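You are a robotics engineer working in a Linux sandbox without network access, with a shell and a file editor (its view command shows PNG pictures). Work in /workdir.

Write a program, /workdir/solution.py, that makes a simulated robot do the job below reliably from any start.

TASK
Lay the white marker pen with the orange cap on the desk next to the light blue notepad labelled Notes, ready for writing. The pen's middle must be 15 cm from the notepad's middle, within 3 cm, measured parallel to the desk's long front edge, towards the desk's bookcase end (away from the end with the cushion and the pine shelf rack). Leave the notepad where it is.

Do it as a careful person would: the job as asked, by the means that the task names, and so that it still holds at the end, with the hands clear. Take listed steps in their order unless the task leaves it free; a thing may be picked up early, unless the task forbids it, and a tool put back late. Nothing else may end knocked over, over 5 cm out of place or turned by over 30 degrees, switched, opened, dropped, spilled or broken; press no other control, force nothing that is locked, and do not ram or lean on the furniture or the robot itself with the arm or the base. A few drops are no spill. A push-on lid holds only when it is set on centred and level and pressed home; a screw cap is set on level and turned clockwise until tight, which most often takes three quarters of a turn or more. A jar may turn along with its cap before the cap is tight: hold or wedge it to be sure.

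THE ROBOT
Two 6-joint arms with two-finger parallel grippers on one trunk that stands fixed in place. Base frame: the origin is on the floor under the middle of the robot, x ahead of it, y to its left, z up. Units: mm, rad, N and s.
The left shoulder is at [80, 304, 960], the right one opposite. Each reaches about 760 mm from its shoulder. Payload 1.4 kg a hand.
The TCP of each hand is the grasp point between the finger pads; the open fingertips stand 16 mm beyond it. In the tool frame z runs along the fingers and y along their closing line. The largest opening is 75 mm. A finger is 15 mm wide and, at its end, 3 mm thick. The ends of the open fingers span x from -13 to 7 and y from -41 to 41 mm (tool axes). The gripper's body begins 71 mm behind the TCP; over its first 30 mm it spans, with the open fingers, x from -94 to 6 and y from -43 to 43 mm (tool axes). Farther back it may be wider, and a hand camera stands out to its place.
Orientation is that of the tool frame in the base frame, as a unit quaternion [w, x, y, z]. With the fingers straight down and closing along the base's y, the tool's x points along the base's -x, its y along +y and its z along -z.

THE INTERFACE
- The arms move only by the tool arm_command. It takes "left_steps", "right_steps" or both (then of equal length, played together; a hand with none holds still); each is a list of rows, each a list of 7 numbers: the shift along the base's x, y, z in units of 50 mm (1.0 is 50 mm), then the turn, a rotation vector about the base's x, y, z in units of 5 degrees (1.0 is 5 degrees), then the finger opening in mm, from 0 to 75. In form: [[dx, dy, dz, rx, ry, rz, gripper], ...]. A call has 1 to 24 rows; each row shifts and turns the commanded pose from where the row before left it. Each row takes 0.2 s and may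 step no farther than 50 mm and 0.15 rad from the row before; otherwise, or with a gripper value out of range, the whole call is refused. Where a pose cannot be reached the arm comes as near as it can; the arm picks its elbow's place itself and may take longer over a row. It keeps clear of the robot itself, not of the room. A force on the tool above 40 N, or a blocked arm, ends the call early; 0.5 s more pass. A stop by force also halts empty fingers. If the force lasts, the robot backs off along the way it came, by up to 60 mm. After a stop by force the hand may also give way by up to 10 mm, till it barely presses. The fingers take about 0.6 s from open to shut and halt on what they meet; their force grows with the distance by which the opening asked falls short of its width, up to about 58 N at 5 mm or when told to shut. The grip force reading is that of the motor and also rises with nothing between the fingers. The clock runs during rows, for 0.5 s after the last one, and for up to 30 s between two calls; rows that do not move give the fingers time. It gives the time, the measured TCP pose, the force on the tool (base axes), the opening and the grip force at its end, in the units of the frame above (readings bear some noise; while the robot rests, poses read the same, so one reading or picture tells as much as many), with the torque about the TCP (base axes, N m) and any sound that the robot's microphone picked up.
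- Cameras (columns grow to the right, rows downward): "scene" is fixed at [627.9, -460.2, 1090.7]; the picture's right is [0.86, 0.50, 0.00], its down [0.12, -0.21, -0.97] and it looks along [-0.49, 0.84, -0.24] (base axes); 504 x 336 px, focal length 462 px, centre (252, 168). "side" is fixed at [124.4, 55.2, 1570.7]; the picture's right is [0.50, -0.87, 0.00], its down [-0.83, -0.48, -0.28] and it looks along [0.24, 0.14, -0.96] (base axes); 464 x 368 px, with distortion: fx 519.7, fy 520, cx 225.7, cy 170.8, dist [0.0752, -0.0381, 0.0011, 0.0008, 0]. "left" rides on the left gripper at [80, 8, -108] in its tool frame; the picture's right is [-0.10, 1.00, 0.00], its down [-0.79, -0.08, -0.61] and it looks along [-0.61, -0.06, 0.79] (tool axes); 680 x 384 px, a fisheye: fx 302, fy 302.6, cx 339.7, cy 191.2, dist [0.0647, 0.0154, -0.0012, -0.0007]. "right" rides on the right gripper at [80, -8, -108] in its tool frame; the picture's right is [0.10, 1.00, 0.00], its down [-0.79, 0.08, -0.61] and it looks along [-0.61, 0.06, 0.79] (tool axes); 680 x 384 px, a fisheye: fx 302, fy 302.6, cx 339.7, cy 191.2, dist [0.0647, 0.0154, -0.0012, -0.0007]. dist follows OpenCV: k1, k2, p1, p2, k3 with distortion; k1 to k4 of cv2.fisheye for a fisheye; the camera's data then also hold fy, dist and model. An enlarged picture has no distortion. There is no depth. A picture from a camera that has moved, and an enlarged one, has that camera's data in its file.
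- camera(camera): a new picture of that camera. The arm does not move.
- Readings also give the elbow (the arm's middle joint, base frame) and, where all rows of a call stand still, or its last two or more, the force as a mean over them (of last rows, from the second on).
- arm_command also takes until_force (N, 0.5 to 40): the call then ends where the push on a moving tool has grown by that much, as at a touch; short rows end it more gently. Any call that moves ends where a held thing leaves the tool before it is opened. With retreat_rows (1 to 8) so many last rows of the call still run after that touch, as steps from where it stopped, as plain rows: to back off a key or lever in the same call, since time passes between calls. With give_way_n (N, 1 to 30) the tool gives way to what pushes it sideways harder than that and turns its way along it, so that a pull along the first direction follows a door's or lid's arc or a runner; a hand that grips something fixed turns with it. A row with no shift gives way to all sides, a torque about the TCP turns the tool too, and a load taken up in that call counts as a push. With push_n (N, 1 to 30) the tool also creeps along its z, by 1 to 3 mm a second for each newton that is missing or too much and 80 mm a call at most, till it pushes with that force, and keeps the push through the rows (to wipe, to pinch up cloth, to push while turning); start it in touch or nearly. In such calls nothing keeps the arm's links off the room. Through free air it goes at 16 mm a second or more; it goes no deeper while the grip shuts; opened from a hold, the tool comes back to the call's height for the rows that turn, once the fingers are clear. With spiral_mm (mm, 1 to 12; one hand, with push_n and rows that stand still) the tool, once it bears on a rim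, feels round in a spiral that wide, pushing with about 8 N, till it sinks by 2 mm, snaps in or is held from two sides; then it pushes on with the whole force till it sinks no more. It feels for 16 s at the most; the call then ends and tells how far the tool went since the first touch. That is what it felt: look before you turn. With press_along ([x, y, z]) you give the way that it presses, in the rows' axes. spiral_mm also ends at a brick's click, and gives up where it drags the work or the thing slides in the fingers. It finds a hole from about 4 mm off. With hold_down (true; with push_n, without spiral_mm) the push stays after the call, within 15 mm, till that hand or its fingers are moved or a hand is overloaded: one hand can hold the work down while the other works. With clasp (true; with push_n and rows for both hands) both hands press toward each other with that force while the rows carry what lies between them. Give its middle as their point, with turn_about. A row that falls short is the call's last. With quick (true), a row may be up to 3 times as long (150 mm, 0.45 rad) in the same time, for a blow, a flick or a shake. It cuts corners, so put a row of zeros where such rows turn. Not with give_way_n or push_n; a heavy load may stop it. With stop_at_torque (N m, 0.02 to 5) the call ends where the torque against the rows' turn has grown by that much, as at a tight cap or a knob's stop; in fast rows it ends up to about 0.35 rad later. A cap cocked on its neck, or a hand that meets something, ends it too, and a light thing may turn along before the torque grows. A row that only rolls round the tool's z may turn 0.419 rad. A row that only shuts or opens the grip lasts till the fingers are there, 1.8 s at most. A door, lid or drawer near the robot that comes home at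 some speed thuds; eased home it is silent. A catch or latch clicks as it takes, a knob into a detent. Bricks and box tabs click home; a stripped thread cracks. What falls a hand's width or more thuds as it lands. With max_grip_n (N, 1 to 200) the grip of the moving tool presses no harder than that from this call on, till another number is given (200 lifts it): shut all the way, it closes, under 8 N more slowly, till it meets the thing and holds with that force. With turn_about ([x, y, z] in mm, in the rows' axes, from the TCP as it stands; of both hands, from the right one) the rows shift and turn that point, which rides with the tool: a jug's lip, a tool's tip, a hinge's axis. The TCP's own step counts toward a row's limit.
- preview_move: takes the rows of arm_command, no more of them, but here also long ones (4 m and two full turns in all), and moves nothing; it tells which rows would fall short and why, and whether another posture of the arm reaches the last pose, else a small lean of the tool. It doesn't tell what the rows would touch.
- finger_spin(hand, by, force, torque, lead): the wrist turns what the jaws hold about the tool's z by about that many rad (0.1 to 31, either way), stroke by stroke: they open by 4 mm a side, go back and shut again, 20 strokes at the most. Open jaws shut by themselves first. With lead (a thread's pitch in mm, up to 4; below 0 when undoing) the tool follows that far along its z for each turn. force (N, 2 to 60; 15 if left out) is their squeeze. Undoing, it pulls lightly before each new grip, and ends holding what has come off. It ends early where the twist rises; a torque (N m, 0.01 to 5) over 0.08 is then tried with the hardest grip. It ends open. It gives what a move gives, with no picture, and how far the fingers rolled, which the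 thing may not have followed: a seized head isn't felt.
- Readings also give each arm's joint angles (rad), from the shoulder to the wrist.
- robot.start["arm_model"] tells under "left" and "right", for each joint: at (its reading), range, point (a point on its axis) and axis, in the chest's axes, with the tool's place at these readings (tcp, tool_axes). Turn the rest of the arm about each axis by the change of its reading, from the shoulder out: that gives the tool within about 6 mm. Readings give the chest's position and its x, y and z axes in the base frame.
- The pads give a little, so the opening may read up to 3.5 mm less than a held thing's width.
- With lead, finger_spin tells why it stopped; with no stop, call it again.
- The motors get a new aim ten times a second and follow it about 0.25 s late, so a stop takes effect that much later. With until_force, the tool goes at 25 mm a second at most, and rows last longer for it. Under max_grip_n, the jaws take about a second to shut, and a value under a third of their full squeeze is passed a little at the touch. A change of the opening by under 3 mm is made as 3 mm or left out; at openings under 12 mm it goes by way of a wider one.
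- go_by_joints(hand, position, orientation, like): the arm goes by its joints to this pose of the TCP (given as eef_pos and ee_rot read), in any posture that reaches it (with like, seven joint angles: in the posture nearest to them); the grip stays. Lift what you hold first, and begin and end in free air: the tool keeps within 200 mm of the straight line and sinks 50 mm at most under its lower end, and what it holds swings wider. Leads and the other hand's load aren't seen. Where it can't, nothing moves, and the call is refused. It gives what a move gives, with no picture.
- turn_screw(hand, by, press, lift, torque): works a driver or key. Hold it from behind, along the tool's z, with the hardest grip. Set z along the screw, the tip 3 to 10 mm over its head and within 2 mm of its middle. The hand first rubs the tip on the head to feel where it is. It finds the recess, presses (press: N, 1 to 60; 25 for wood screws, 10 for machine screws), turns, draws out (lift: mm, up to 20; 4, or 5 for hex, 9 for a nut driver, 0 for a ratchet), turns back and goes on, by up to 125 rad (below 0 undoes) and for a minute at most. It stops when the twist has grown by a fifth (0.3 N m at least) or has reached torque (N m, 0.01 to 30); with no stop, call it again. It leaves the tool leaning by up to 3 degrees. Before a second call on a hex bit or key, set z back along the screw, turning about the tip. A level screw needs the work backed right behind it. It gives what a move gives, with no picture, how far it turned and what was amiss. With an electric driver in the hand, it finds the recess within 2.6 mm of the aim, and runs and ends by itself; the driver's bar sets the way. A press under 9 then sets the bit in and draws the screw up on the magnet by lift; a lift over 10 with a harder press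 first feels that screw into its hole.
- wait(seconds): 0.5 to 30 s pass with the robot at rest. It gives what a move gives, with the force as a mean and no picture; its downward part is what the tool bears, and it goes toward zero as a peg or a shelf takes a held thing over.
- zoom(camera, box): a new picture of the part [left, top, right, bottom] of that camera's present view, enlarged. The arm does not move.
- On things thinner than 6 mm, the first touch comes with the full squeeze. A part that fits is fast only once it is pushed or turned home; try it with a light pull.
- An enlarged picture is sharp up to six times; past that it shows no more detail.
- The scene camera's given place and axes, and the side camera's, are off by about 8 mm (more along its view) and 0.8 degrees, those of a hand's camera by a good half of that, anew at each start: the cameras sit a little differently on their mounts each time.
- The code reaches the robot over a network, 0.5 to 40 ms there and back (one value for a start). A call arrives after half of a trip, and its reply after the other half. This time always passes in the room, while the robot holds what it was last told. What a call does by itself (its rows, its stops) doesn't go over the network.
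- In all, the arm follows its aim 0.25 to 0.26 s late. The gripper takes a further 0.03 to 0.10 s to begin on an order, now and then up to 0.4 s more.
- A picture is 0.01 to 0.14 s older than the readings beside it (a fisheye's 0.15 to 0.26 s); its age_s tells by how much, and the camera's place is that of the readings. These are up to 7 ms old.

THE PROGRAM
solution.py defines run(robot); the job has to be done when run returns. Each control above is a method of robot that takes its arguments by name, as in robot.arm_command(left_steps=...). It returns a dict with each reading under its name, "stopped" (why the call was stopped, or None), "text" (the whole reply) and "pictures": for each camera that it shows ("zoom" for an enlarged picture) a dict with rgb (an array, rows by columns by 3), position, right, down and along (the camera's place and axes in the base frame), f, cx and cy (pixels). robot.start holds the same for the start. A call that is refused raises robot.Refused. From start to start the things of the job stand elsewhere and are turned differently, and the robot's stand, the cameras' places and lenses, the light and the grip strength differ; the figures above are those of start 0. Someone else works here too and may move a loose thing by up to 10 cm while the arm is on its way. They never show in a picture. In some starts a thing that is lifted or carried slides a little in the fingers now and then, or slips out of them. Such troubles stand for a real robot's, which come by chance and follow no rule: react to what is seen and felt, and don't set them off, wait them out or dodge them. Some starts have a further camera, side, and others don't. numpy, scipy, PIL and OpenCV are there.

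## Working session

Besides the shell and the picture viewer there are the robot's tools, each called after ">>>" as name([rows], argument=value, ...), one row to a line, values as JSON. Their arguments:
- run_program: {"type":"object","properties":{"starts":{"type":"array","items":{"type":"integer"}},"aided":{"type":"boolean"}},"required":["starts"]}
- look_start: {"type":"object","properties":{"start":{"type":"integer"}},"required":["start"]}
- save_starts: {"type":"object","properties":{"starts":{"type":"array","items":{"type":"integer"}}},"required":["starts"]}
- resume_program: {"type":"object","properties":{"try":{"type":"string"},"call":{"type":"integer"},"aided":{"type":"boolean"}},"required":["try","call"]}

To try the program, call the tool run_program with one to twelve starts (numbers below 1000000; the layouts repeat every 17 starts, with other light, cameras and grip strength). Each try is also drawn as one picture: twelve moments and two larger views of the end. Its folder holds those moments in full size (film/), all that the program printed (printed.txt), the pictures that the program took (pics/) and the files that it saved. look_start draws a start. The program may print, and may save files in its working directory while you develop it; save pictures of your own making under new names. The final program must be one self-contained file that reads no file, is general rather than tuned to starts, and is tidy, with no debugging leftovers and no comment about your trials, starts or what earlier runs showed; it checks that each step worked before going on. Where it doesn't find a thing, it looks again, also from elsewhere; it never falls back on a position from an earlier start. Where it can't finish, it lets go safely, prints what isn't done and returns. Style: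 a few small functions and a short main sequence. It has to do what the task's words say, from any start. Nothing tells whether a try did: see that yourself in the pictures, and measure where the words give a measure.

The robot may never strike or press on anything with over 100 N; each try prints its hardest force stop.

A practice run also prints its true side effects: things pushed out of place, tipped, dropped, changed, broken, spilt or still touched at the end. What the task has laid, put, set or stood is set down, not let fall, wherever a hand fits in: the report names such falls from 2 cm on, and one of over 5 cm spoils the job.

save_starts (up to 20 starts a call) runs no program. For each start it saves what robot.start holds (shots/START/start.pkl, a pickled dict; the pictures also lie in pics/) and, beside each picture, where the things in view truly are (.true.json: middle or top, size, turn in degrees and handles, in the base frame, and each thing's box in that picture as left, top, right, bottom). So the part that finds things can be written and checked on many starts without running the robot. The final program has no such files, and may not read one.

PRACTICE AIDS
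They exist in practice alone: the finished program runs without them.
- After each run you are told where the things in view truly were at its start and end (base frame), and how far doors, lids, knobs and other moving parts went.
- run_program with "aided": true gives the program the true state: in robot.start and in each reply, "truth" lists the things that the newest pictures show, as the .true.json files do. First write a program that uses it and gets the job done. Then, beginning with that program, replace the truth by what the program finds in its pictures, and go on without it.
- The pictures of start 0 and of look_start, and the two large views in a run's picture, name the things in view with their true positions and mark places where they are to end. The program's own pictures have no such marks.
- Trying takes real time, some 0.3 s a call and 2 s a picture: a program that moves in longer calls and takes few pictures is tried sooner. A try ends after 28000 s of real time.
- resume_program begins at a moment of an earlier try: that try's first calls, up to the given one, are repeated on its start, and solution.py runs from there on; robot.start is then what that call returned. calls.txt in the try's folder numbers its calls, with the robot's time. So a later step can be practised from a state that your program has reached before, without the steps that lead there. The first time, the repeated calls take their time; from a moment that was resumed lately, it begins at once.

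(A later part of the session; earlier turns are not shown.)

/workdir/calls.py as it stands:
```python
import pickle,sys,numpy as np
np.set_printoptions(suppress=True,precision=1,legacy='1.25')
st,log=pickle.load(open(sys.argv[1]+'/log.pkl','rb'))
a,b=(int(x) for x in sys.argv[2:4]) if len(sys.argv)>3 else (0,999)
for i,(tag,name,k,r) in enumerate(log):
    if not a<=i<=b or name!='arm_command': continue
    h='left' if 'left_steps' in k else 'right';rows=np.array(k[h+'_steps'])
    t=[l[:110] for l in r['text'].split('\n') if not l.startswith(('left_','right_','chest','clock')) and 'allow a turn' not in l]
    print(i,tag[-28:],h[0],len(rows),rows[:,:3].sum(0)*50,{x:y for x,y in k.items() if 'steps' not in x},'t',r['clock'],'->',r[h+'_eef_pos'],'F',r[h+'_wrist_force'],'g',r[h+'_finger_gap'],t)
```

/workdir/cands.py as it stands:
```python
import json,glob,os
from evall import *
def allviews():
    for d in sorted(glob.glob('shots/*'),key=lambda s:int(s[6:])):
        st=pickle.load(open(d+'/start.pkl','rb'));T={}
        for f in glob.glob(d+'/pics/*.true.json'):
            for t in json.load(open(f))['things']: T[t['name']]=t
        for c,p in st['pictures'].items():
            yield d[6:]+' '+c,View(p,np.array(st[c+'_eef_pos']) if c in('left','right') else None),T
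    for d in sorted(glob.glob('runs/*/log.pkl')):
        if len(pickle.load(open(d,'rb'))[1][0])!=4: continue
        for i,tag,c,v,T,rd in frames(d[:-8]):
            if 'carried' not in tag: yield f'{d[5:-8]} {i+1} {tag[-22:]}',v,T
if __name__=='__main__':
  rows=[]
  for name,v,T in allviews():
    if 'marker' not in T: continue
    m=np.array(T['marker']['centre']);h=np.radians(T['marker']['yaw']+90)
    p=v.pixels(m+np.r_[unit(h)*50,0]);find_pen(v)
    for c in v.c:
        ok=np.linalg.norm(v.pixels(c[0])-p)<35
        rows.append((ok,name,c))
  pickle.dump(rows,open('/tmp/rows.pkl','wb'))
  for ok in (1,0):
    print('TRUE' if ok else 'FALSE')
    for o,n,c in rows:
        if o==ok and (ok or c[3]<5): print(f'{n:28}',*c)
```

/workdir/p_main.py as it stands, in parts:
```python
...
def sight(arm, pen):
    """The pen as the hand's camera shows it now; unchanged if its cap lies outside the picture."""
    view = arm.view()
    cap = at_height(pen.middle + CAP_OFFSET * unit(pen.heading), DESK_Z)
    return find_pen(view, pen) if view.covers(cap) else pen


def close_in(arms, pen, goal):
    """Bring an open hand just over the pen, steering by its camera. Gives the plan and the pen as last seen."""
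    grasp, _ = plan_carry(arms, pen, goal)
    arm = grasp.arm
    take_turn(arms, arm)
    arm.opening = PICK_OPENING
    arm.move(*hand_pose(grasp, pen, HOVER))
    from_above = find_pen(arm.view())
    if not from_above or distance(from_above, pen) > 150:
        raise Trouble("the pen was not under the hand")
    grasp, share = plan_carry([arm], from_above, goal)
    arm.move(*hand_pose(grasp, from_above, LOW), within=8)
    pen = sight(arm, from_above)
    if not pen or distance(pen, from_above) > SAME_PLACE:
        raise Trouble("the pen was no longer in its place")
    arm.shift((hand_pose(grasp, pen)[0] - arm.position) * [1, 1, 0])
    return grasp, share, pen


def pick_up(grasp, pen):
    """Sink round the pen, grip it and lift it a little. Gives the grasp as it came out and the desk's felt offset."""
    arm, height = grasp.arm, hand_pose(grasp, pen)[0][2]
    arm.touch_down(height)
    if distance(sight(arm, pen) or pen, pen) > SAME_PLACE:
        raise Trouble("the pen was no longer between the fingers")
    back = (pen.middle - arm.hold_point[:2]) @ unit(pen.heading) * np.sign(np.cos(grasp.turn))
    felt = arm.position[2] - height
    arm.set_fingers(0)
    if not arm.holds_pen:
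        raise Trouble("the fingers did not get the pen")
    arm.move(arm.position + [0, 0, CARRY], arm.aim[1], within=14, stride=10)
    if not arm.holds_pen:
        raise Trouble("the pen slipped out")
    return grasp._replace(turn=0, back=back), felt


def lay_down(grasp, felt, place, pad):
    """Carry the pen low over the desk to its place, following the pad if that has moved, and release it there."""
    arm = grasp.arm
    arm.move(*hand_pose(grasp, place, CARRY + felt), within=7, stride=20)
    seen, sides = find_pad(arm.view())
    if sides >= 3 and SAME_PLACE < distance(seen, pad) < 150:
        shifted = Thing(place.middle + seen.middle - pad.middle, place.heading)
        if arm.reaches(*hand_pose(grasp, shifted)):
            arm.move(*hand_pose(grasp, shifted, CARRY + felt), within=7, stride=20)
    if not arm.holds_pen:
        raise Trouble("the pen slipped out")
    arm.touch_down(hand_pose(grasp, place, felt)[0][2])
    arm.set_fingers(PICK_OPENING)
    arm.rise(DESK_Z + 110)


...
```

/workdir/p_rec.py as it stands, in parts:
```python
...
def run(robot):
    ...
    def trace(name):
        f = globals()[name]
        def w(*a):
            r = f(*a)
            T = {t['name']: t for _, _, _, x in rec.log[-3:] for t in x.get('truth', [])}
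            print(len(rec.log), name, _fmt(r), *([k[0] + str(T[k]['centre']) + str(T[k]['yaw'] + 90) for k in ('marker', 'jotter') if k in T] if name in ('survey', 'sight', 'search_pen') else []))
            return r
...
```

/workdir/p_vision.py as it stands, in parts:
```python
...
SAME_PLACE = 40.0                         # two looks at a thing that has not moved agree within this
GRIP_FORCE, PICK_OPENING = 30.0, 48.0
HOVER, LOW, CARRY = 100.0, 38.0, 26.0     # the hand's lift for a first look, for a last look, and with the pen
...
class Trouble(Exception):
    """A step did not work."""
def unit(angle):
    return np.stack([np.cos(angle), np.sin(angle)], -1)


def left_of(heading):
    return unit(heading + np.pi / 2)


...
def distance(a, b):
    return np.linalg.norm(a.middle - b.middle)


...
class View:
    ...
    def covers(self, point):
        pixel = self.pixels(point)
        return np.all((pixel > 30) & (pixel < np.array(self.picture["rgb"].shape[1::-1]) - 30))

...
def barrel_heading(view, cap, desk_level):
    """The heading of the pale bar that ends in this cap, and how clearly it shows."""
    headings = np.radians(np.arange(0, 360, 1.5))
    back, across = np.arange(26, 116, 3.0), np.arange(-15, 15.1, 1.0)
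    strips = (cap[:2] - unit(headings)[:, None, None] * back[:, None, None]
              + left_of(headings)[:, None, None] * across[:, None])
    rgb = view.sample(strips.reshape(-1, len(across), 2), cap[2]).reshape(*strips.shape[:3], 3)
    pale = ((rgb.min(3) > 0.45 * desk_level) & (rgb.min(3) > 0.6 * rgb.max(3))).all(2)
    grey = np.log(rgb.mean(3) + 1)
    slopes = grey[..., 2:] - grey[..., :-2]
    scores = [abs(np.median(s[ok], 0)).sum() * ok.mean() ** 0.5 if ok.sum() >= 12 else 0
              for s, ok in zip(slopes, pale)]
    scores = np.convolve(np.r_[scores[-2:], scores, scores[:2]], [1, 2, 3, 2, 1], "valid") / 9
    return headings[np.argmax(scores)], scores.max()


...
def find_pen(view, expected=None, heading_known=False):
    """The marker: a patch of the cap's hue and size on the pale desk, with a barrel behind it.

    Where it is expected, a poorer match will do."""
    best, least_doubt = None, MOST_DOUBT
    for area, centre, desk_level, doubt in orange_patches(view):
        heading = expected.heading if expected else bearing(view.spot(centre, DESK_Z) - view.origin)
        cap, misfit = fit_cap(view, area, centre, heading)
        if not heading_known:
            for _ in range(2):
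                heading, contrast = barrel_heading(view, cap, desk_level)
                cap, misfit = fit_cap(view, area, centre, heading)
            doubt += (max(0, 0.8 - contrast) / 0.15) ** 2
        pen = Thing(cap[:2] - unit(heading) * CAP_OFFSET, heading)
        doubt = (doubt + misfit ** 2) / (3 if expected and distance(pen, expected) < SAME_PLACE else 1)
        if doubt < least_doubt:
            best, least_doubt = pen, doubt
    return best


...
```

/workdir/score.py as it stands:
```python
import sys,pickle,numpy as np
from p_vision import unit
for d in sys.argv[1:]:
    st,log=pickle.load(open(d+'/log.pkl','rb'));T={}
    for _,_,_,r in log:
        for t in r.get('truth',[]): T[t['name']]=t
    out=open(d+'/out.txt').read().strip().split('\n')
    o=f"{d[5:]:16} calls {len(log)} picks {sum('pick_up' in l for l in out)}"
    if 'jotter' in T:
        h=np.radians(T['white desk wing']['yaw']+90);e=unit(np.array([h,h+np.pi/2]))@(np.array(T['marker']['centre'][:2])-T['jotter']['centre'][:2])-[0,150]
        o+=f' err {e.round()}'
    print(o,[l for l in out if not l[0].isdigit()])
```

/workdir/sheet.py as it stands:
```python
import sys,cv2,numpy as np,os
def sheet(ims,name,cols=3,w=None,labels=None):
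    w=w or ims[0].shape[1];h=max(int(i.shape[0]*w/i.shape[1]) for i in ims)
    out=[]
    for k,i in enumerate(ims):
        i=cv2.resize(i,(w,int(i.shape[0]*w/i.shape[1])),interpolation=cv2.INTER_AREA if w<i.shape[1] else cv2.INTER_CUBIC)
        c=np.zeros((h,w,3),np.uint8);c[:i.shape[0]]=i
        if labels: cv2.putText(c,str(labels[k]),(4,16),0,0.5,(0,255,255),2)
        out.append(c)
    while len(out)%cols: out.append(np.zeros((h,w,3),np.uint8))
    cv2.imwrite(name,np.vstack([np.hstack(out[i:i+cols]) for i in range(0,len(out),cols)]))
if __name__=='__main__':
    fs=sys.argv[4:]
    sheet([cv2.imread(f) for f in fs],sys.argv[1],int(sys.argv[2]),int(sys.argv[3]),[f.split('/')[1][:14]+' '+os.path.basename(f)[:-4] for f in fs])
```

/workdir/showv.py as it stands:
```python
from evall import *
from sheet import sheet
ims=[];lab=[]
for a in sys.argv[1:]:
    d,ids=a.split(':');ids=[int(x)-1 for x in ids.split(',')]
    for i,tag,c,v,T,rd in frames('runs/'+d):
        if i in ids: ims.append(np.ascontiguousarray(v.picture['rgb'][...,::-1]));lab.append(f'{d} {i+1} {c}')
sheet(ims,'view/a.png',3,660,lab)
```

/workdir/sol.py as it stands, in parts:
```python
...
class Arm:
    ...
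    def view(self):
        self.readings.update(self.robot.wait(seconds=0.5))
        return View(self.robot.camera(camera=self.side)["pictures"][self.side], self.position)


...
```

```bash
cd /workdir && grep -v 'find_p' runs/012_start45/out.txt; grep -v 'find_p' runs/012_start44/out.txt; python showv.py 012_start45:50,79,53 009_start15:11,29 006_start10:17
```

```text
11 survey (591,-100,42) None m[462.0, 233.0, 768.0]45.0 j[583.0, -84.0, 764.0]45.0
16 search_pen (469,222,42) m[462.0, 233.0, 768.0]45.0
PRELUDE [495. 245.] -45.0
16 plan_carry [left 0 0 0] 1.00
19 plan_carry [left 0 0 0] 1.00
22 sight (463,230,42) m[462.0, 233.0, 768.0]45.0
31 sight (465,232,42) m[462.0, 233.0, 768.0]45.0
33 pick_up [left 0 0 -2] -1.40
50 survey (589,-99,42) (527,147,57) m[491.0, 254.0, 768.0]-41.0 j[583.0, -84.0, 764.0]45.0
50 plan_carry [left 0 25 0] 1.00
54 plan_carry [left 0 25 0] 1.00
57 sight (494,249,315) m[491.0, 254.0, 768.0]-41.0
65 sight (492,247,315) m[491.0, 254.0, 768.0]-41.0
67 pick_up [left 0 25 -1] 0.64
DROPPED
Looking again: the pen slipped out.
79 survey (589,-99,42) (518,91,51) m[485.0, 144.0, 768.0]11.0 j[583.0, -84.0, 764.0]45.0
79 plan_carry [left 0 30 0] 1.00
83 plan_carry [left 0 30 0] 1.00
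86 sight (505,142,7) m[485.0, 144.0, 768.0]11.0 j[583.0, -84.0, 764.0]45.0
94 sight (526,146,7) m[485.0, 144.0, 768.0]11.0 j[583.0, -84.0, 764.0]45.0
96 pick_up [left 0 30 -3] 2.14
112 survey (589,-99,42) (490,-12,44) m[481.0, 0.0, 768.0]46.0 j[583.0, -84.0, 764.0]45.0
112 plan_carry [right 0 15 0] 1.00
115 plan_carry [right 0 15 0] 1.00
118 sight (489,8,44) m[481.0, 0.0, 768.0]46.0 j[583.0, -84.0, 764.0]45.0
126 sight (483,6,44) m[481.0, 0.0, 768.0]46.0 j[583.0, -84.0, 764.0]45.0
128 pick_up [right 0 15 -2] 7.14
143 survey (589,-101,42) (495,4,42) m[484.0, 17.0, 768.0]45.0 j[583.0, -84.0, 764.0]45.0
The pen lies beside the notepad.
6 survey (529,-228,4) (396,69,4) m[410.0, 66.0, 768.0]0.0 j[522.0, -238.0, 764.0]0.0
PRELUDE [431.  72.] -10.0
6 plan_carry [left 0 0 0] 1.00
10 plan_carry [left 0 0 0] 1.00
13 sight (414,59,2) m[410.0, 66.0, 768.0]0.0 j[522.0, -238.0, 764.0]0.0
22 sight (417,61,2) m[410.0, 66.0, 768.0]0.0 j[522.0, -238.0, 764.0]0.0
24 pick_up [left 0 0 -3] 2.10
41 survey (531,-223,4) (432,76,356) m[445.0, 66.0, 768.0]-11.0 j[522.0, -238.0, 764.0]0.0
41 plan_carry [right 0 15 0] 1.00
44 plan_carry [right 0 25 0] 1.00
48 sight (446,77,352) m[445.0, 66.0, 768.0]-11.0 j[522.0, -238.0, 764.0]0.0
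55 sight (448,78,352) m[445.0, 66.0, 768.0]-11.0 j[522.0, -238.0, 764.0]0.0
57 pick_up [right 0 25 0] 12.04
DROPPED
Looking again: the pen slipped out.
71 survey (534,-222,4) (475,4,357) m[479.0, -12.0, 768.0]-8.0 j[522.0, -238.0, 764.0]0.0
71 plan_carry [right 0 10 0] 1.00
74 plan_carry [right 0 15 0] 1.00
77 sight (481,-3,356) m[479.0, -12.0, 768.0]-8.0 j[522.0, -238.0, 764.0]0.0
85 sight (484,-3,356) m[479.0, -12.0, 768.0]-8.0 j[522.0, -238.0, 764.0]0.0
87 pick_up [right 0 15 -1] 7.14
102 survey (532,-225,4) (525,-71,4) m[525.0, -85.0, 768.0]0.0 j[522.0, -238.0, 764.0]0.0
The pen lies beside the notepad.
```

View /workdir/view/a.png

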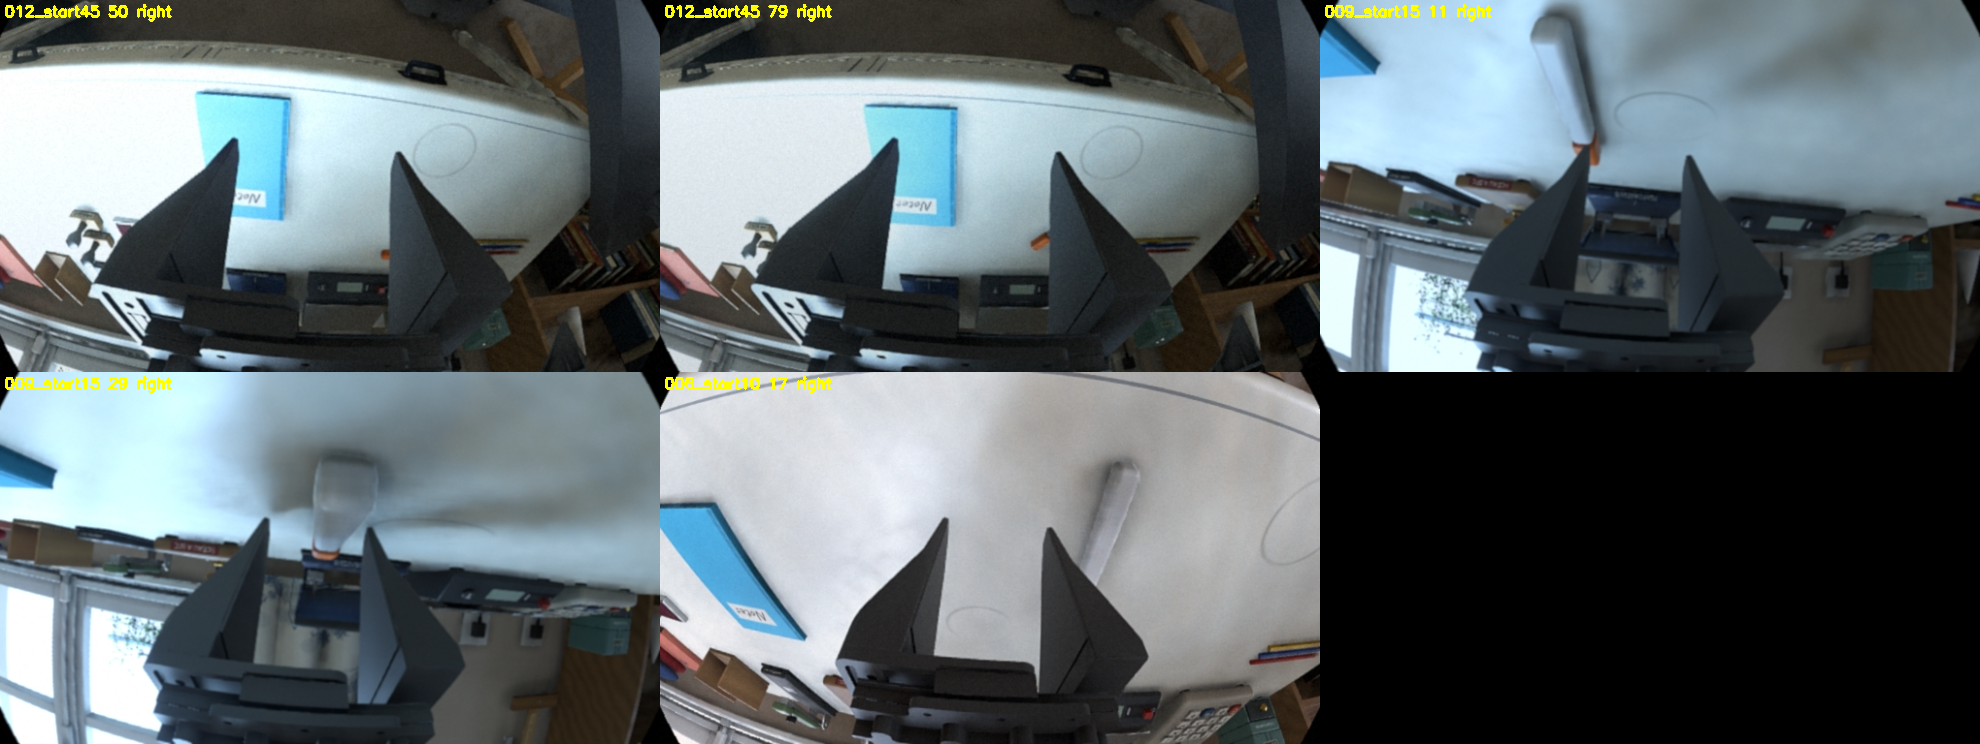

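```bash
cd /workdir && python - <<'E'
s=open('p_vision.py').read()
def rep(s,a,b):
    assert s.count(a)==1,a
    return s.replace(a,b)
s=rep(s,"np.arange(26, 116, 3.0), np.arange(-15, 15.1, 1.0)","np.arange(26, 116, 3.0), np.arange(-19, 19.1, 1.0)")
s=rep(s,"    grey = np.log(rgb.mean(3) + 1)\n","    grey = np.log(rgb[:, :, 4:-4].mean(3) + 1)\n")
s=rep(s,"""        doubt = (doubt + misfit ** 2) / (3 if expected and distance(pen, expected) < SAME_PLACE else 1)
        if doubt < least_doubt:
""","""        doubt = (doubt + misfit ** 2) / (3 if expected and distance(pen, expected) < SAME_PLACE else 1)
        if doubt < least_doubt and (not expected or distance(pen, expected) < NUDGE):
""")
s=rep(s,"GRIP_FORCE, PICK_OPENING","NUDGE = 150.0                             # and at a thing that someone has moved, within this\nGRIP_FORCE, PICK_OPENING")
open('p_vision.py','w').write(s)
s=open('p_main.py').read()
s=rep(s,"return find_pen(view, pen) if view.covers(cap) else pen","return find_pen(view, pen, heading_known=True) if view.covers(cap) else pen")
s=rep(s,"""    from_above = find_pen(arm.view())
    if not from_above or distance(from_above, pen) > 150:
        raise Trouble("the pen was not under the hand")
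""","""    from_above = find_pen(arm.view(), pen) or pen
""")
s=rep(s,"""        raise Trouble("the pen was no longer in its place")""","""        raise Trouble("the pen was not under the hand")""")
s=rep(s,"""    if distance(sight(arm, pen) or pen, pen) > SAME_PLACE:
        raise Trouble("the pen was no longer between the fingers")
""","""    drift = (sight(arm, pen) or pen).middle - pen.middle
    if abs(drift @ left_of(pen.heading)) > PICK_OPENING / 2 or abs(drift @ unit(pen.heading)) > 60:
        raise Trouble("the pen was no longer between the fingers")
""")
s=rep(s,"SAME_PLACE < distance(seen, pad) < 150","SAME_PLACE < distance(seen, pad) < NUDGE")
open('p_main.py','w').write(s)
E
sed -i 's/def w(\*a):/def w(*a, **k):/; s/r = f(\*a)/r = f(*a, **k)/' p_rec.py
time python cmp.py
```

```text
far old 148 of 185 median [0. 3. 0.] rms [13. 18.  4.] max [58. 67. 20.]
far new 146 of 185 median [-1.  2.  0.] rms [11. 15.  4.] max [41. 53. 14.]
over old 105 of 130 median [ 1. -0.  2.] rms [16. 15. 11.] max [98. 58. 98.]
over new 104 of 130 median [ 0. -0.  0.] rms [15. 14. 11.] max [98. 57. 98.]
hover old 32 of 40 median [9. 4. 0.] rms [14. 12.  3.] max [34. 26.  4.]
hover new 40 of 40 median [ 3.  2. -0.] rms [ 8. 11.  3.] max [16. 26.  4.]
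low old 103 of 106 median [8. 1. 0.] rms [18. 10.  0.] max [89. 24.  0.]
low new 104 of 106 median [1. 1. 0.] rms [11.  9.  0.] max [76. 23.  0.]
far 9 side [  6.  18. -20.] [nan nan nan]
far 006_start10 6 pa [-17.  -4.  14.] [-20.  -8.  14.]
low 006_start10 17 l [nan nan nan] [nan nan nan]
over 006_start10 52 o [-4.  7. 12.] [-4.  4. 15.]
far 008_start9 1 oug [  6.  18. -20.] [nan nan nan]
over 009_start15 5 su [  5. -34.  -2.] [  4. -35.   0.]
low 009_start15 11 e [ 89. -20.   0.] [ 76. -17.   0.]
over 009_start15 15 s [  1. -33.  -6.] [  1. -33.  -6.]
low 009_start15 29 p [nan nan nan] [nan nan nan]
over 009_start15 100  [-14. -25.  -4.] [-15. -25.  -4.]
over 010_start21 91 r [-39.   1. -12.] [-39.   1. -12.]
over 010_start32 8 rc [nan nan nan] [15. 26.  3.]
over 010_start32 12 r [ 30. -40.  -8.] [ 22. -39.  -8.]
over 010_start32 16 r [30. -1. -3.] [30. -0. -3.]
over 010_start32 20 s [ 42. -27.   8.] [nan nan nan]
over 010_start32 52 s [ 23. -18.  -3.] [ 23. -18.  -3.]
over 012_start38 57 s [-22.  37.  -3.] [-22.  35.  -3.]
low 012_start38 91 p [52. 17.  0.] [30. 13.  0.]
over 012_start45 50 s [ 98. -57.  98.] [ 98. -57.  98.]
over 012_start45 79 s [ 22. -58.  40.] [nan nan nan]
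real	3m12.911s
user	5m54.735s
sys	0m21.047s
```

```bash
cd /workdir && cat p_vision.py p_motion.py p_main.py p_inject.py p_rec.py > solution.py && python -c "import solution"
```

```text
(no output)
```

>>> run_program(starts=[34,38,46,39], aided=true)

```text
start 34: the program ran to its end; ended at 151 s after 139 calls; force stops 0; side effects: none; picture: runs/013_start34/film.png
truly, at the start (base frame, mm): marker middle [349.0, 178.0, 768.0], turned -45.0 degrees; white desk wing top [707.0, 71.0, 760.0], turned -45.0 degrees; blunt pencil middle [309.0, 377.0, 764.0], turned 46.0 degrees; blunt pencil middle [323.0, 391.0, 764.0], turned 46.0 degrees; blunt pencil middle [337.0, 405.0, 764.0], turned 46.0 degrees; adder equals key middle [484.0, 421.0, 795.0], slid to -0.0 (shut 0.0, open 3.0); adder plus key middle [505.0, 399.0, 795.0], slid to -0.0 (shut 0.0, open 3.0); adder zero key middle [463.0, 442.0, 795.0], slid to -0.0 (shut 0.0, open 3.0); letter scale switch middle [557.0, 321.0, 793.0], slid to 0.0 (shut 0.0, open 14.0); adder clear key middle [441.0, 463.0, 795.0], slid to -0.0 (shut 0.0, open 3.0); adder three key middle [505.0, 442.0, 801.0], slid to -0.0 (shut 0.0, open 3.0); adder minus key middle [526.0, 421.0, 801.0], slid to -0.0 (shut 0.0, open 3.0); adder two key middle [484.0, 463.0, 801.0], slid to -0.0 (shut 0.0, open 3.0); adder one key middle [463.0, 484.0, 801.0], slid to -0.0 (shut 0.0, open 3.0); adder six key middle [526.0, 463.0, 807.0], slid to -0.0 (shut 0.0, open 3.0); adder times key middle [547.0, 442.0, 807.0], slid to -0.0 (shut 0.0, open 3.0)
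truly, at the end (base frame, mm): marker middle [461.0, 85.0, 768.0], turned -42.0 degrees; white desk wing top [707.0, 71.0, 760.0], turned -45.0 degrees; blunt pencil middle [309.0, 377.0, 764.0], turned 46.0 degrees; blunt pencil middle [323.0, 391.0, 764.0], turned 46.0 degrees; blunt pencil middle [337.0, 405.0, 764.0], turned 46.0 degrees; adder clear key middle [441.0, 463.0, 795.0], slid to -0.0 (shut 0.0, open 3.0); adder zero key middle [463.0, 442.0, 795.0], slid to -0.0 (shut 0.0, open 3.0); adder equals key middle [484.0, 421.0, 795.0], slid to -0.0 (shut 0.0, open 3.0); adder plus key middle [505.0, 399.0, 795.0], slid to -0.0 (shut 0.0, open 3.0); adder one key middle [463.0, 484.0, 801.0], slid to -0.0 (shut 0.0, open 3.0); adder two key middle [484.0, 463.0, 801.0], slid to -0.0 (shut 0.0, open 3.0); adder three key middle [505.0, 442.0, 801.0], slid to -0.0 (shut 0.0, open 3.0); adder minus key middle [526.0, 421.0, 801.0], slid to -0.0 (shut 0.0, open 3.0); adder four key middle [484.0, 505.0, 807.0], slid to -0.0 (shut 0.0, open 3.0); adder five key middle [505.0, 484.0, 807.0], slid to -0.0 (shut 0.0, open 3.0); adder six key middle [526.0, 463.0, 807.0], slid to -0.0 (shut 0.0, open 3.0)
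truly, parts that move: adder equals key slides from 0 (shut) to 3 (open) mm: -0 at the start, -0 to -0 on the way, -0 at the end; adder plus key slides from 0 (shut) to 3 (open) mm: -0 at the start, -0 to -0 on the way, -0 at the end; adder zero key slides from 0 (shut) to 3 (open) mm: -0 at the start, -0 to -0 on the way, -0 at the end; letter scale switch slides from 0 (shut) to 14 (open) mm: 0 at the start, 0 to 0 on the way, 0 at the end; adder clear key slides from 0 (shut) to 3 (open) mm: -0 at the start, -0 to -0 on the way, -0 at the end; adder three key slides from 0 (shut) to 3 (open) mm: -0 at the start, -0 to -0 on the way, -0 at the end; adder minus key slides from 0 (shut) to 3 (open) mm: -0 at the start, -0 to -0 on the way, -0 at the end; adder two key slides from 0 (shut) to 3 (open) mm: -0 at the start, -0 to -0 on the way, -0 at the end

start 38: the program ran to its end; ended at 90 s after 81 calls; force stops 0; side effects: none; picture: runs/013_start38/film.png
truly, at the start (base frame, mm): marker middle [423.0, 127.0, 768.0], turned -45.0 degrees; white desk wing top [742.0, 35.0, 760.0], turned -45.0 degrees; blunt pencil middle [344.0, 342.0, 764.0], turned 46.0 degrees; blunt pencil middle [359.0, 356.0, 764.0], turned 46.0 degrees; blunt pencil middle [373.0, 370.0, 764.0], turned 45.0 degrees; letter scale switch middle [592.0, 285.0, 793.0], slid to 0.0 (shut 0.0, open 14.0); adder plus key middle [541.0, 364.0, 795.0], slid to -0.0 (shut 0.0, open 3.0); adder equals key middle [519.0, 385.0, 795.0], slid to -0.0 (shut 0.0, open 3.0); adder zero key middle [498.0, 406.0, 795.0], slid to -0.0 (shut 0.0, open 3.0); desk stamp drawer middle [477.0, 146.0, 650.0], slid to 0.0 (shut 0.0, open 360.0); adder clear key middle [477.0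, 427.0, 795.0], slid to -0.0 (shut 0.0, open 3.0); adder minus key middle [562.0, 385.0, 801.0], slid to -0.0 (shut 0.0, open 3.0); adder three key middle [541.0, 406.0, 801.0], slid to -0.0 (shut 0.0, open 3.0); adder two key middle [519.0, 427.0, 801.0], slid to -0.0 (shut 0.0, open 3.0); adder one key middle [498.0, 449.0, 801.0], slid to -0.0 (shut 0.0, open 3.0); adder times key middle [583.0, 406.0, 807.0], slid to -0.0 (shut 0.0, open 3.0)
truly, at the end (base frame, mm): marker middle [650.0, -177.0, 768.0], turned -136.0 degrees; white desk wing top [742.0, 35.0, 760.0], turned -45.0 degrees; blunt pencil middle [344.0, 342.0, 764.0], turned 46.0 degrees; blunt pencil middle [359.0, 356.0, 764.0], turned 46.0 degrees; blunt pencil middle [373.0, 370.0, 764.0], turned 45.0 degrees; adder clear key middle [477.0, 427.0, 795.0], slid to -0.0 (shut 0.0, open 3.0); adder zero key middle [498.0, 406.0, 795.0], slid to -0.0 (shut 0.0, open 3.0); adder equals key middle [519.0, 385.0, 795.0], slid to -0.0 (shut 0.0, open 3.0); adder one key middle [498.0, 449.0, 801.0], slid to -0.0 (shut 0.0, open 3.0); adder two key middle [519.0, 427.0, 801.0], slid to -0.0 (shut 0.0, open 3.0); adder plus key middle [541.0, 364.0, 795.0], slid to -0.0 (shut 0.0, open 3.0); adder three key middle [541.0, 406.0, 801.0], slid to -0.0 (shut 0.0, open 3.0); adder four key middle [519.0, 470.0, 807.0], slid to -0.0 (shut 0.0, open 3.0); adder five key middle [541.0, 449.0, 807.0], slid to -0.0 (shut 0.0, open 3.0); adder minus key middle [562.0, 385.0, 801.0], slid to -0.0 (shut 0.0, open 3.0); adder six key middle [562.0, 427.0, 807.0], slid to -0.0 (shut 0.0, open 3.0)
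truly, parts that move: letter scale switch slides from 0 (shut) to 14 (open) mm: 0 at the start, 0 to 0 on the way, 0 at the end; adder plus key slides from 0 (shut) to 3 (open) mm: -0 at the start, -0 to -0 on the way, -0 at the end; adder equals key slides from 0 (shut) to 3 (open) mm: -0 at the start, -0 to -0 on the way, -0 at the end; adder zero key slides from 0 (shut) to 3 (open) mm: -0 at the start, -0 to -0 on the way, -0 at the end; desk stamp drawer slides from 0 (shut) to 360 (open) mm: 0 at the start, 0 to 0 on the way, 0 at the end; adder clear key slides from 0 (shut) to 3 (open) mm: -0 at the start, -0 to -0 on the way, -0 at the end; adder minus key slides from 0 (shut) to 3 (open) mm: -0 at the start, -0 to -0 on the way, -0 at the end; adder three key slides from 0 (shut) to 3 (open) mm: -0 at the start, -0 to -0 on the way, -0 at the end

start 46: the program ran to its end; ended at 119 s after 111 calls; force stops 0; side effects: none; picture: runs/013_start46/film.png
truly, at the start (base frame, mm): marker middle [540.0, -3.0, 768.0], turned -45.0 degrees; white desk wing top [742.0, 35.0, 760.0], turned -45.0 degrees; blunt pencil middle [344.0, 342.0, 764.0], turned 46.0 degrees; blunt pencil middle [359.0, 356.0, 764.0], turned 46.0 degrees; blunt pencil middle [373.0, 370.0, 764.0], turned 45.0 degrees; letter scale switch middle [592.0, 285.0, 793.0], slid to 0.0 (shut 0.0, open 14.0); desk stamp drawer middle [477.0, 146.0, 650.0], slid to 0.0 (shut 0.0, open 360.0); jotter middle [617.0, -138.0, 764.0], turned -45.0 degrees; adder plus key middle [541.0, 364.0, 795.0], slid to -0.0 (shut 0.0, open 3.0); adder equals key middle [519.0, 385.0, 795.0], slid to -0.0 (shut 0.0, open 3.0); adder zero key middle [498.0, 406.0, 795.0], slid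 to -0.0 (shut 0.0, open 3.0); adder clear key middle [477.0, 427.0, 795.0], slid to -0.0 (shut 0.0, open 3.0); adder minus key middle [562.0, 385.0, 801.0], slid to -0.0 (shut 0.0, open 3.0); tare key middle [678.0, 204.0, 789.0], slid to -0.0 (shut 0.0, open 3.0); adder three key middle [541.0, 406.0, 801.0], slid to -0.0 (shut 0.0, open 3.0); adder two key middle [519.0, 427.0, 801.0], slid to -0.0 (shut 0.0, open 3.0)
truly, at the end (base frame, mm): marker middle [505.0, -32.0, 768.0], turned -44.0 degrees; white desk wing top [742.0, 35.0, 760.0], turned -45.0 degrees; blunt pencil middle [344.0, 342.0, 764.0], turned 46.0 degrees; blunt pencil middle [359.0, 356.0, 764.0], turned 46.0 degrees; blunt pencil middle [373.0, 370.0, 764.0], turned 45.0 degrees; adder clear key middle [477.0, 427.0, 795.0], slid to -0.0 (shut 0.0, open 3.0); adder zero key middle [498.0, 406.0, 795.0], slid to -0.0 (shut 0.0, open 3.0); adder equals key middle [519.0, 385.0, 795.0], slid to -0.0 (shut 0.0, open 3.0); adder one key middle [498.0, 449.0, 801.0], slid to -0.0 (shut 0.0, open 3.0); adder two key middle [519.0, 427.0, 801.0], slid to -0.0 (shut 0.0, open 3.0); adder plus key middle [541.0, 364.0, 795.0], slid to -0.0 (shut 0.0, open 3.0); adder three key middle [541.0, 406.0, 801.0], slid to -0.0 (shut 0.0, open 3.0); adder four key middle [519.0, 470.0, 807.0], slid to -0.0 (shut 0.0, open 3.0); adder five key middle [541.0, 449.0, 807.0], slid to -0.0 (shut 0.0, open 3.0); adder minus key middle [562.0, 385.0, 801.0], slid to -0.0 (shut 0.0, open 3.0); adder six key middle [562.0, 427.0, 807.0], slid to -0.0 (shut 0.0, open 3.0)
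truly, parts that move: letter scale switch slides from 0 (shut) to 14 (open) mm: 0 at the start, 0 to 0 on the way, 0 at the end; desk stamp drawer slides from 0 (shut) to 360 (open) mm: 0 at the start, 0 to 0 on the way, 0 at the end; adder plus key slides from 0 (shut) to 3 (open) mm: -0 at the start, -0 to -0 on the way, -0 at the end; adder equals key slides from 0 (shut) to 3 (open) mm: -0 at the start, -0 to -0 on the way, -0 at the end; adder zero key slides from 0 (shut) to 3 (open) mm: -0 at the start, -0 to -0 on the way, -0 at the end; adder clear key slides from 0 (shut) to 3 (open) mm: -0 at the start, -0 to -0 on the way, -0 at the end; adder minus key slides from 0 (shut) to 3 (open) mm: -0 at the start, -0 to -0 on the way, -0 at the end; tare key slides from 0 (shut) to 3 (open) mm: -0 at the start, -0 to -0 on the way, -0 at the end

start 39: the program ran to its end; ended at 122 s after 88 calls; force stops 0; side effects: none; picture: runs/013_start39/film.png
truly, at the start (base frame, mm): marker middle [344.0, 178.0, 768.0], turned -45.0 degrees; white desk wing top [742.0, 36.0, 760.0], turned -45.0 degrees; blunt pencil middle [344.0, 342.0, 764.0], turned 46.0 degrees; blunt pencil middle [358.0, 356.0, 764.0], turned 46.0 degrees; blunt pencil middle [373.0, 370.0, 764.0], turned 46.0 degrees; adder zero key middle [498.0, 406.0, 795.0], slid to -0.0 (shut 0.0, open 3.0); adder equals key middle [519.0, 385.0, 795.0], slid to -0.0 (shut 0.0, open 3.0); adder clear key middle [477.0, 428.0, 795.0], slid to -0.0 (shut 0.0, open 3.0); adder plus key middle [540.0, 364.0, 795.0], slid to -0.0 (shut 0.0, open 3.0); letter scale switch middle [592.0, 286.0, 793.0], slid to 0.0 (shut 0.0, open 14.0); adder two key middle [519.0, 428.0,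 801.0], slid to -0.0 (shut 0.0, open 3.0); adder three key middle [540.0, 406.0, 801.0], slid to -0.0 (shut 0.0, open 3.0); adder one key middle [498.0, 449.0, 801.0], slid to -0.0 (shut 0.0, open 3.0); adder minus key middle [562.0, 385.0, 801.0], slid to -0.0 (shut 0.0, open 3.0); desk stamp drawer middle [477.0, 146.0, 650.0], slid to 0.0 (shut 0.0, open 360.0); adder five key middle [540.0, 449.0, 807.0], slid to -0.0 (shut 0.0, open 3.0)
truly, at the end (base frame, mm): marker middle [306.0, 214.0, 768.0], turned -43.0 degrees; white desk wing top [742.0, 36.0, 760.0], turned -45.0 degrees; blunt pencil middle [344.0, 342.0, 764.0], turned 46.0 degrees; blunt pencil middle [358.0, 356.0, 764.0], turned 46.0 degrees; blunt pencil middle [373.0, 370.0, 764.0], turned 46.0 degrees; adder clear key middle [477.0, 428.0, 795.0], slid to -0.0 (shut 0.0, open 3.0); adder zero key middle [498.0, 406.0, 795.0], slid to -0.0 (shut 0.0, open 3.0); adder equals key middle [519.0, 385.0, 795.0], slid to -0.0 (shut 0.0, open 3.0); adder one key middle [498.0, 449.0, 801.0], slid to -0.0 (shut 0.0, open 3.0); adder two key middle [519.0, 428.0, 801.0], slid to -0.0 (shut 0.0, open 3.0); adder plus key middle [540.0, 364.0, 795.0], slid to -0.0 (shut 0.0, open 3.0); adder three key middle [540.0, 406.0, 801.0], slid to -0.0 (shut 0.0, open 3.0); adder four key middle [519.0, 470.0, 807.0], slid to -0.0 (shut 0.0, open 3.0); adder five key middle [540.0, 449.0, 807.0], slid to -0.0 (shut 0.0, open 3.0); adder minus key middle [562.0, 385.0, 801.0], slid to -0.0 (shut 0.0, open 3.0); adder six key middle [562.0, 428.0, 807.0], slid to -0.0 (shut 0.0, open 3.0)
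truly, parts that move: adder zero key slides from 0 (shut) to 3 (open) mm: -0 at the start, -0 to -0 on the way, -0 at the end; adder equals key slides from 0 (shut) to 3 (open) mm: -0 at the start, -0 to -0 on the way, -0 at the end; adder clear key slides from 0 (shut) to 3 (open) mm: -0 at the start, -0 to -0 on the way, -0 at the end; adder plus key slides from 0 (shut) to 3 (open) mm: -0 at the start, -0 to -0 on the way, -0 at the end; letter scale switch slides from 0 (shut) to 14 (open) mm: 0 at the start, 0 to 0 on the way, 0 at the end; adder two key slides from 0 (shut) to 3 (open) mm: -0 at the start, -0 to -0 on the way, -0 at the end; adder three key slides from 0 (shut) to 3 (open) mm: -0 at the start, -0 to -0 on the way, -0 at the end; adder one key slides from 0 (shut) to 3 (open) mm: -0 at the start, -0 to -0 on the way, -0 at the end
```

```bash
cd /workdir && python score.py runs/013_start{34,38,46}; cat runs/013_start39/out.txt | cut -c1-110; python calls.py 013_start39 1 30 | cut -c1-200
```

```text
013_start34      calls 139 picks 3 err [ 8. -1.] ['PRELUDE [357. 208.] -45.0', 'Looking again: the pen was not under the hand.', 'DROPPED', 'Looking again: the pen slipped out.', 'The pen lies beside the notepad.']
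013_start38      calls 81 picks 2 err [11.  5.] ['PRELUDE [435. 137.] -10.0', 'PRELUDE FAILED the pen was not under the hand', 'DROPPED', 'Looking again: the pen slipped out.', 'The pen lies beside the notepad.']
013_start46      calls 111 picks 3 err [-4.  4.] ['PRELUDE [491. 108.] -10.0', 'DROPPED', 'Looking again: the pen slipped out.', 'Looking again: the pen was not under the hand.', 'The pen lies beside the notepad.']
1 find_pad (623,-97,46) 3
5 find_pad (656,-96,43) 4
5 find_pen (360,182,45)
5 survey (656,-96,43) (360,182,45) m[344.0, 178.0, 768.0]45.0 j[650.0, -92.0, 764.0]45.0
PRELUDE [385. 206.] 110.0
5 plan_carry [right 0 40 20] 1.00
8 find_pen (347,194,44)
8 plan_carry [right 0 40 20] 1.00
11 find_pen (323,252,44)
11 sight (323,252,44) m[306.0, 214.0, 768.0]47.0
PRELUDE FAILED the pen was not under the hand
14 find_pad (624,-96,46) 3
17 find_pad (655,-92,43) 4
17 find_pen (320,224,46)
17 survey (655,-92,43) (320,224,46) m[306.0, 214.0, 768.0]47.0 j[650.0, -92.0, 764.0]45.0
17 plan_carry [right 0 30 0] 1.00
20 find_pen (309,230,45)
20 plan_carry [right 0 30 0] 1.00
Looking again: the right arm fell 32 mm short.
27 find_pad (657,-95,43) 4
27 find_pen (323,220,46)
27 survey (657,-95,43) (323,220,46) m[306.0, 214.0, 768.0]47.0 j[650.0, -92.0, 764.0]45.0
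27 plan_carry [right 0 30 0] 1.00
30 find_pen (309,230,45)
30 plan_carry [right 0 30 0] 1.00
Looking again: the right arm fell 34 mm short.
37 find_pad (657,-94,43) 4
37 find_pen (323,223,46)
37 survey (657,-94,43) (323,223,46) m[306.0, 214.0, 768.0]47.0 j[650.0, -92.0, 764.0]45.0
37 plan_carry [right 0 30 0] 1.00
40 find_pen (310,231,45)
40 plan_carry [right 0 30 0] 1.00
Looking again: the right arm fell 34 mm short.
47 find_pad (657,-94,43) 4
47 find_pen (323,221,46)
47 survey (657,-94,43) (323,221,46) m[306.0, 214.0, 768.0]47.0 j[650.0, -92.0, 764.0]45.0
47 plan_carry [right 0 30 0] 1.00
50 find_pen (309,230,45)
50 plan_carry [right 0 30 0] 1.00
Looking again: the right arm fell 32 mm short.
57 find_pad (657,-94,43) 4
57 find_pen (323,222,46)
57 survey (657,-94,43) (323,222,46) m[306.0, 214.0, 768.0]47.0 j[650.0, -92.0, 764.0]45.0
57 plan_carry [right 0 30 0] 1.00
60 find_pen (309,230,45)
60 plan_carry [right 0 30 0] 1.00
Looking again: the right arm fell 35 mm short.
67 find_pad (656,-93,43) 4
67 find_pen (322,227,46)
67 survey (656,-93,43) (322,227,46) m[306.0, 214.0, 768.0]47.0 j[650.0, -92.0, 764.0]45.0
67 plan_carry [right 0 30 0] 1.00
70 find_pen (309,230,45)
70 plan_carry [right 0 30 0] 1.00
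Looking again: the right arm fell 35 mm short.
77 find_pad (656,-93,43) 4
77 find_pen (322,228,46)
77 survey (656,-93,43) (322,228,46) m[306.0, 214.0, 768.0]47.0 j[650.0, -92.0, 764.0]45.0
77 plan_carry [right 0 30 0] 1.00
80 find_pen (310,231,45)
80 plan_carry [right 0 30 0] 1.00
Looking again: the right arm fell 46 mm short.
87 find_pad (656,-93,43) 4
87 find_pen (326,222,53)
87 survey (656,-93,43) (326,222,53) m[306.0, 214.0, 768.0]47.0 j[650.0, -92.0, 764.0]45.0
Not done: the pen is not in its place beside the notepad; it lies 307 mm off.Traceback (most recent call last):
  File "/workdir/calls.py", line 3, in <module>
    st,log=pickle.load(open(sys.argv[1]+'/log.pkl','rb'))
                       ~~~~^^^^^^^^^^^^^^^^^^^^^^^^^^^^^
FileNotFoundError: [Errno 2] No such file or directory: '013_start39/log.pkl'
```

```bash
cd /workdir && cat calls.py; python calls.py runs/013_start39 9 25 | cut -c1-260; python - <<'E'
import pickle
st,log=pickle.load(open('runs/013_start39/log.pkl','rb'))
for i in (20,21,22,23): print(i+1,log[i][0],log[i][3]['text'][:700],'\n')
E
```

```text
import pickle,sys,numpy as np
np.set_printoptions(suppress=True,precision=1,legacy='1.25')
st,log=pickle.load(open(sys.argv[1]+'/log.pkl','rb'))
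a,b=(int(x) for x in sys.argv[2:4]) if len(sys.argv)>3 else (0,999)
for i,(tag,name,k,r) in enumerate(log):
    if not a<=i<=b or name!='arm_command': continue
    h='left' if 'left_steps' in k else 'right';rows=np.array(k[h+'_steps'])
    t=[l[:110] for l in r['text'].split('\n') if not l.startswith(('left_','right_','chest','clock')) and 'allow a turn' not in l]
    print(i,tag[-28:],h[0],len(rows),rows[:,:3].sum(0)*50,{x:y for x,y in k.items() if 'steps' not in x},'t',r['clock'],'->',r[h+'_eef_pos'],'F',r[h+'_wrist_force'],'g',r[h+'_finger_gap'],t)
11 lear_hands>let_go>rise>shift r 2 [ -9.7 -17.5  57.3] {'max_grip_n': 30.0} t 15.7 -> [318.7, 161.2, 866.5] F [2.0, 5.0, -1.1] g 47.1 []
12 clear_hands>park>move>shift r 15 [ -18.4 -488.7  110. ] {'max_grip_n': 30.0} t 19.2 -> [299.4, -329.0, 977.8] F [-2.6, 1.4, -2.6] g 47.1 []
14 survey>look_at>move>shift r 8 [145.  174.8 -11.6] {'max_grip_n': 30.0} t 21.7 -> [444.7, -158.4, 968.1] F [-8.5, -4.0, -2.5] g 74.9 []
17 move_pen>close_in>move>shift r 12 [-163.   337.4  -90.5] {'max_grip_n': 30.0} t 27.2 -> [280.7, 176.8, 880.8] F [-4.1, -10.6, -0.5] g 47.1 []
20 move_pen>close_in>move>shift r 3 [ 24.1  42.9 -62. ] {'max_grip_n': 30.0} t 29.9 -> [297.3, 208.2, 839.5] F [-3.3, -6.0, 0.4] g 47.1 ['right hand out of reach, approached as far as the arm can: row 3 (row 3: the arm would meet the other arm; sho']
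21 move_pen>close_in>move>shift r 1 [  8.1  17.9 -25.8] {'max_grip_n': 30.0} t 30.7 -> [297.4, 208.2, 839.5] F [-2.9, -6.0, -0.5] g 47.1 ['right hand out of reach, approached as far as the arm can: row 1 (row 1: the arm would meet the other arm; sho']
22 move_pen>close_in>move>shift r 1 [  8.   17.9 -25.8] {'max_grip_n': 30.0} t 31.5 -> [297.4, 208.2, 839.5] F [-2.5, -5.7, -0.1] g 47.1 ['right hand out of reach, approached as far as the arm can: row 1 (row 1: the arm would meet the other arm; sho']
23 lear_hands>let_go>rise>shift r 2 [ -8.5 -18.1  30.5] {'max_grip_n': 30.0} t 32.4 -> [289.8, 189.3, 858.5] F [3.8, 8.1, -0.4] g 47.1 []
24 survey>look_at>move>shift r 12 [ 165.  -354.2   70.7] {'max_grip_n': 30.0} t 35.4 -> [454.4, -163.6, 937.4] F [-10.2, -1.8, -3.2] g 74.9 []
21 move_pen>close_in>move>shift clock: 29.9
left_eef_pos: [299.8, 328.5, 976.3]
left_ee_rot: [-0.004, -0.002, 1.0, 0.001]
left_wrist_force: [0.6, -0.3, -0.5]
left_torque: [0.03, -0.03, 0.05]
left_finger_gap: 74.9
left_gripper_force: 0.0
left_joint angles: [-0.099, 0.056, 0.0, 1.784, 1.309, 1.573, -0.096]
left_elbow: [95.0, 303.0, 1223.9]
right_eef_pos: [297.3, 208.2, 839.5]
right_ee_rot: [0.238, -0.38, 0.888, 0.101]
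right_wrist_force: [-3.3, -6.0, 0.4]
right_torque: [0.0, 0.02, 0.02]
right_finger_gap: 47.1
right_gripper_force: 0.1
right_joint angles: [1.162, 0.949, 0.0, 1.033, 0.661, 1.747, 0.311]
right_elbow: [152.9, -85.0, 1114.1]
right hand out of reach, approached as far as the arm can: row 3 (row 3: the arm would meet 

22 move_pen>close_in>move>shift clock: 30.7
left_eef_pos: [299.8, 328.5, 976.3]
left_ee_rot: [-0.004, -0.002, 1.0, 0.001]
left_wrist_force: [0.3, 0.7, -0.7]
left_torque: [-0.03, -0.04, 0.01]
left_finger_gap: 74.9
left_gripper_force: 0.1
left_joint angles: [-0.099, 0.056, 0.0, 1.784, 1.309, 1.573, -0.096]
left_elbow: [95.0, 303.0, 1223.9]
right_eef_pos: [297.4, 208.2, 839.5]
right_ee_rot: [0.239, -0.379, 0.888, 0.101]
right_wrist_force: [-2.9, -6.0, -0.5]
right_torque: [-0.03, 0.0, 0.01]
right_finger_gap: 47.1
right_gripper_force: 0.1
right_joint angles: [1.162, 0.949, 0.0, 1.033, 0.661, 1.747, 0.311]
right_elbow: [152.9, -85.0, 1114.1]
right hand out of reach, approached as far as the arm can: row 1 (row 1: the arm would m 

23 move_pen>close_in>move>shift clock: 31.5
left_eef_pos: [299.8, 328.5, 976.3]
left_ee_rot: [-0.004, -0.002, 1.0, 0.001]
left_wrist_force: [1.6, -1.2, -1.0]
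left_torque: [0.01, -0.03, -0.01]
left_finger_gap: 74.9
left_gripper_force: 0.0
left_joint angles: [-0.099, 0.056, 0.0, 1.784, 1.309, 1.573, -0.096]
left_elbow: [95.0, 303.0, 1223.9]
right_eef_pos: [297.4, 208.2, 839.5]
right_ee_rot: [0.239, -0.379, 0.888, 0.101]
right_wrist_force: [-2.5, -5.7, -0.1]
right_torque: [0.03, 0.02, 0.01]
right_finger_gap: 47.1
right_gripper_force: 0.1
right_joint angles: [1.162, 0.949, 0.0, 1.033, 0.661, 1.747, 0.311]
right_elbow: [152.9, -85.0, 1114.1]
right hand out of reach, approached as far as the arm can: row 1 (row 1: the arm would  

24 clear_hands>let_go>rise>shift clock: 32.4
left_eef_pos: [299.8, 328.5, 976.4]
left_ee_rot: [-0.004, -0.002, 1.0, 0.001]
left_wrist_force: [0.7, 0.6, -1.1]
left_torque: [0.0, -0.02, 0.03]
left_finger_gap: 74.9
left_gripper_force: 0.1
left_joint angles: [-0.099, 0.056, 0.0, 1.784, 1.309, 1.573, -0.096]
left_elbow: [95.0, 303.0, 1223.9]
right_eef_pos: [289.8, 189.3, 858.5]
right_ee_rot: [0.235, -0.38, 0.889, 0.097]
right_wrist_force: [3.8, 8.1, -0.4]
right_torque: [0.0, -0.02, 0.05]
right_finger_gap: 47.1
right_gripper_force: 0.1
right_joint angles: [1.161, 0.845, 0.0, 1.143, 0.668, 1.747, 0.309]
right_elbow: [147.0, -100.9, 1134.9]
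right joints allow a turn about the tool's z of: [1.745, -2.443]
chest position: [-0.1, 0.1, 
```

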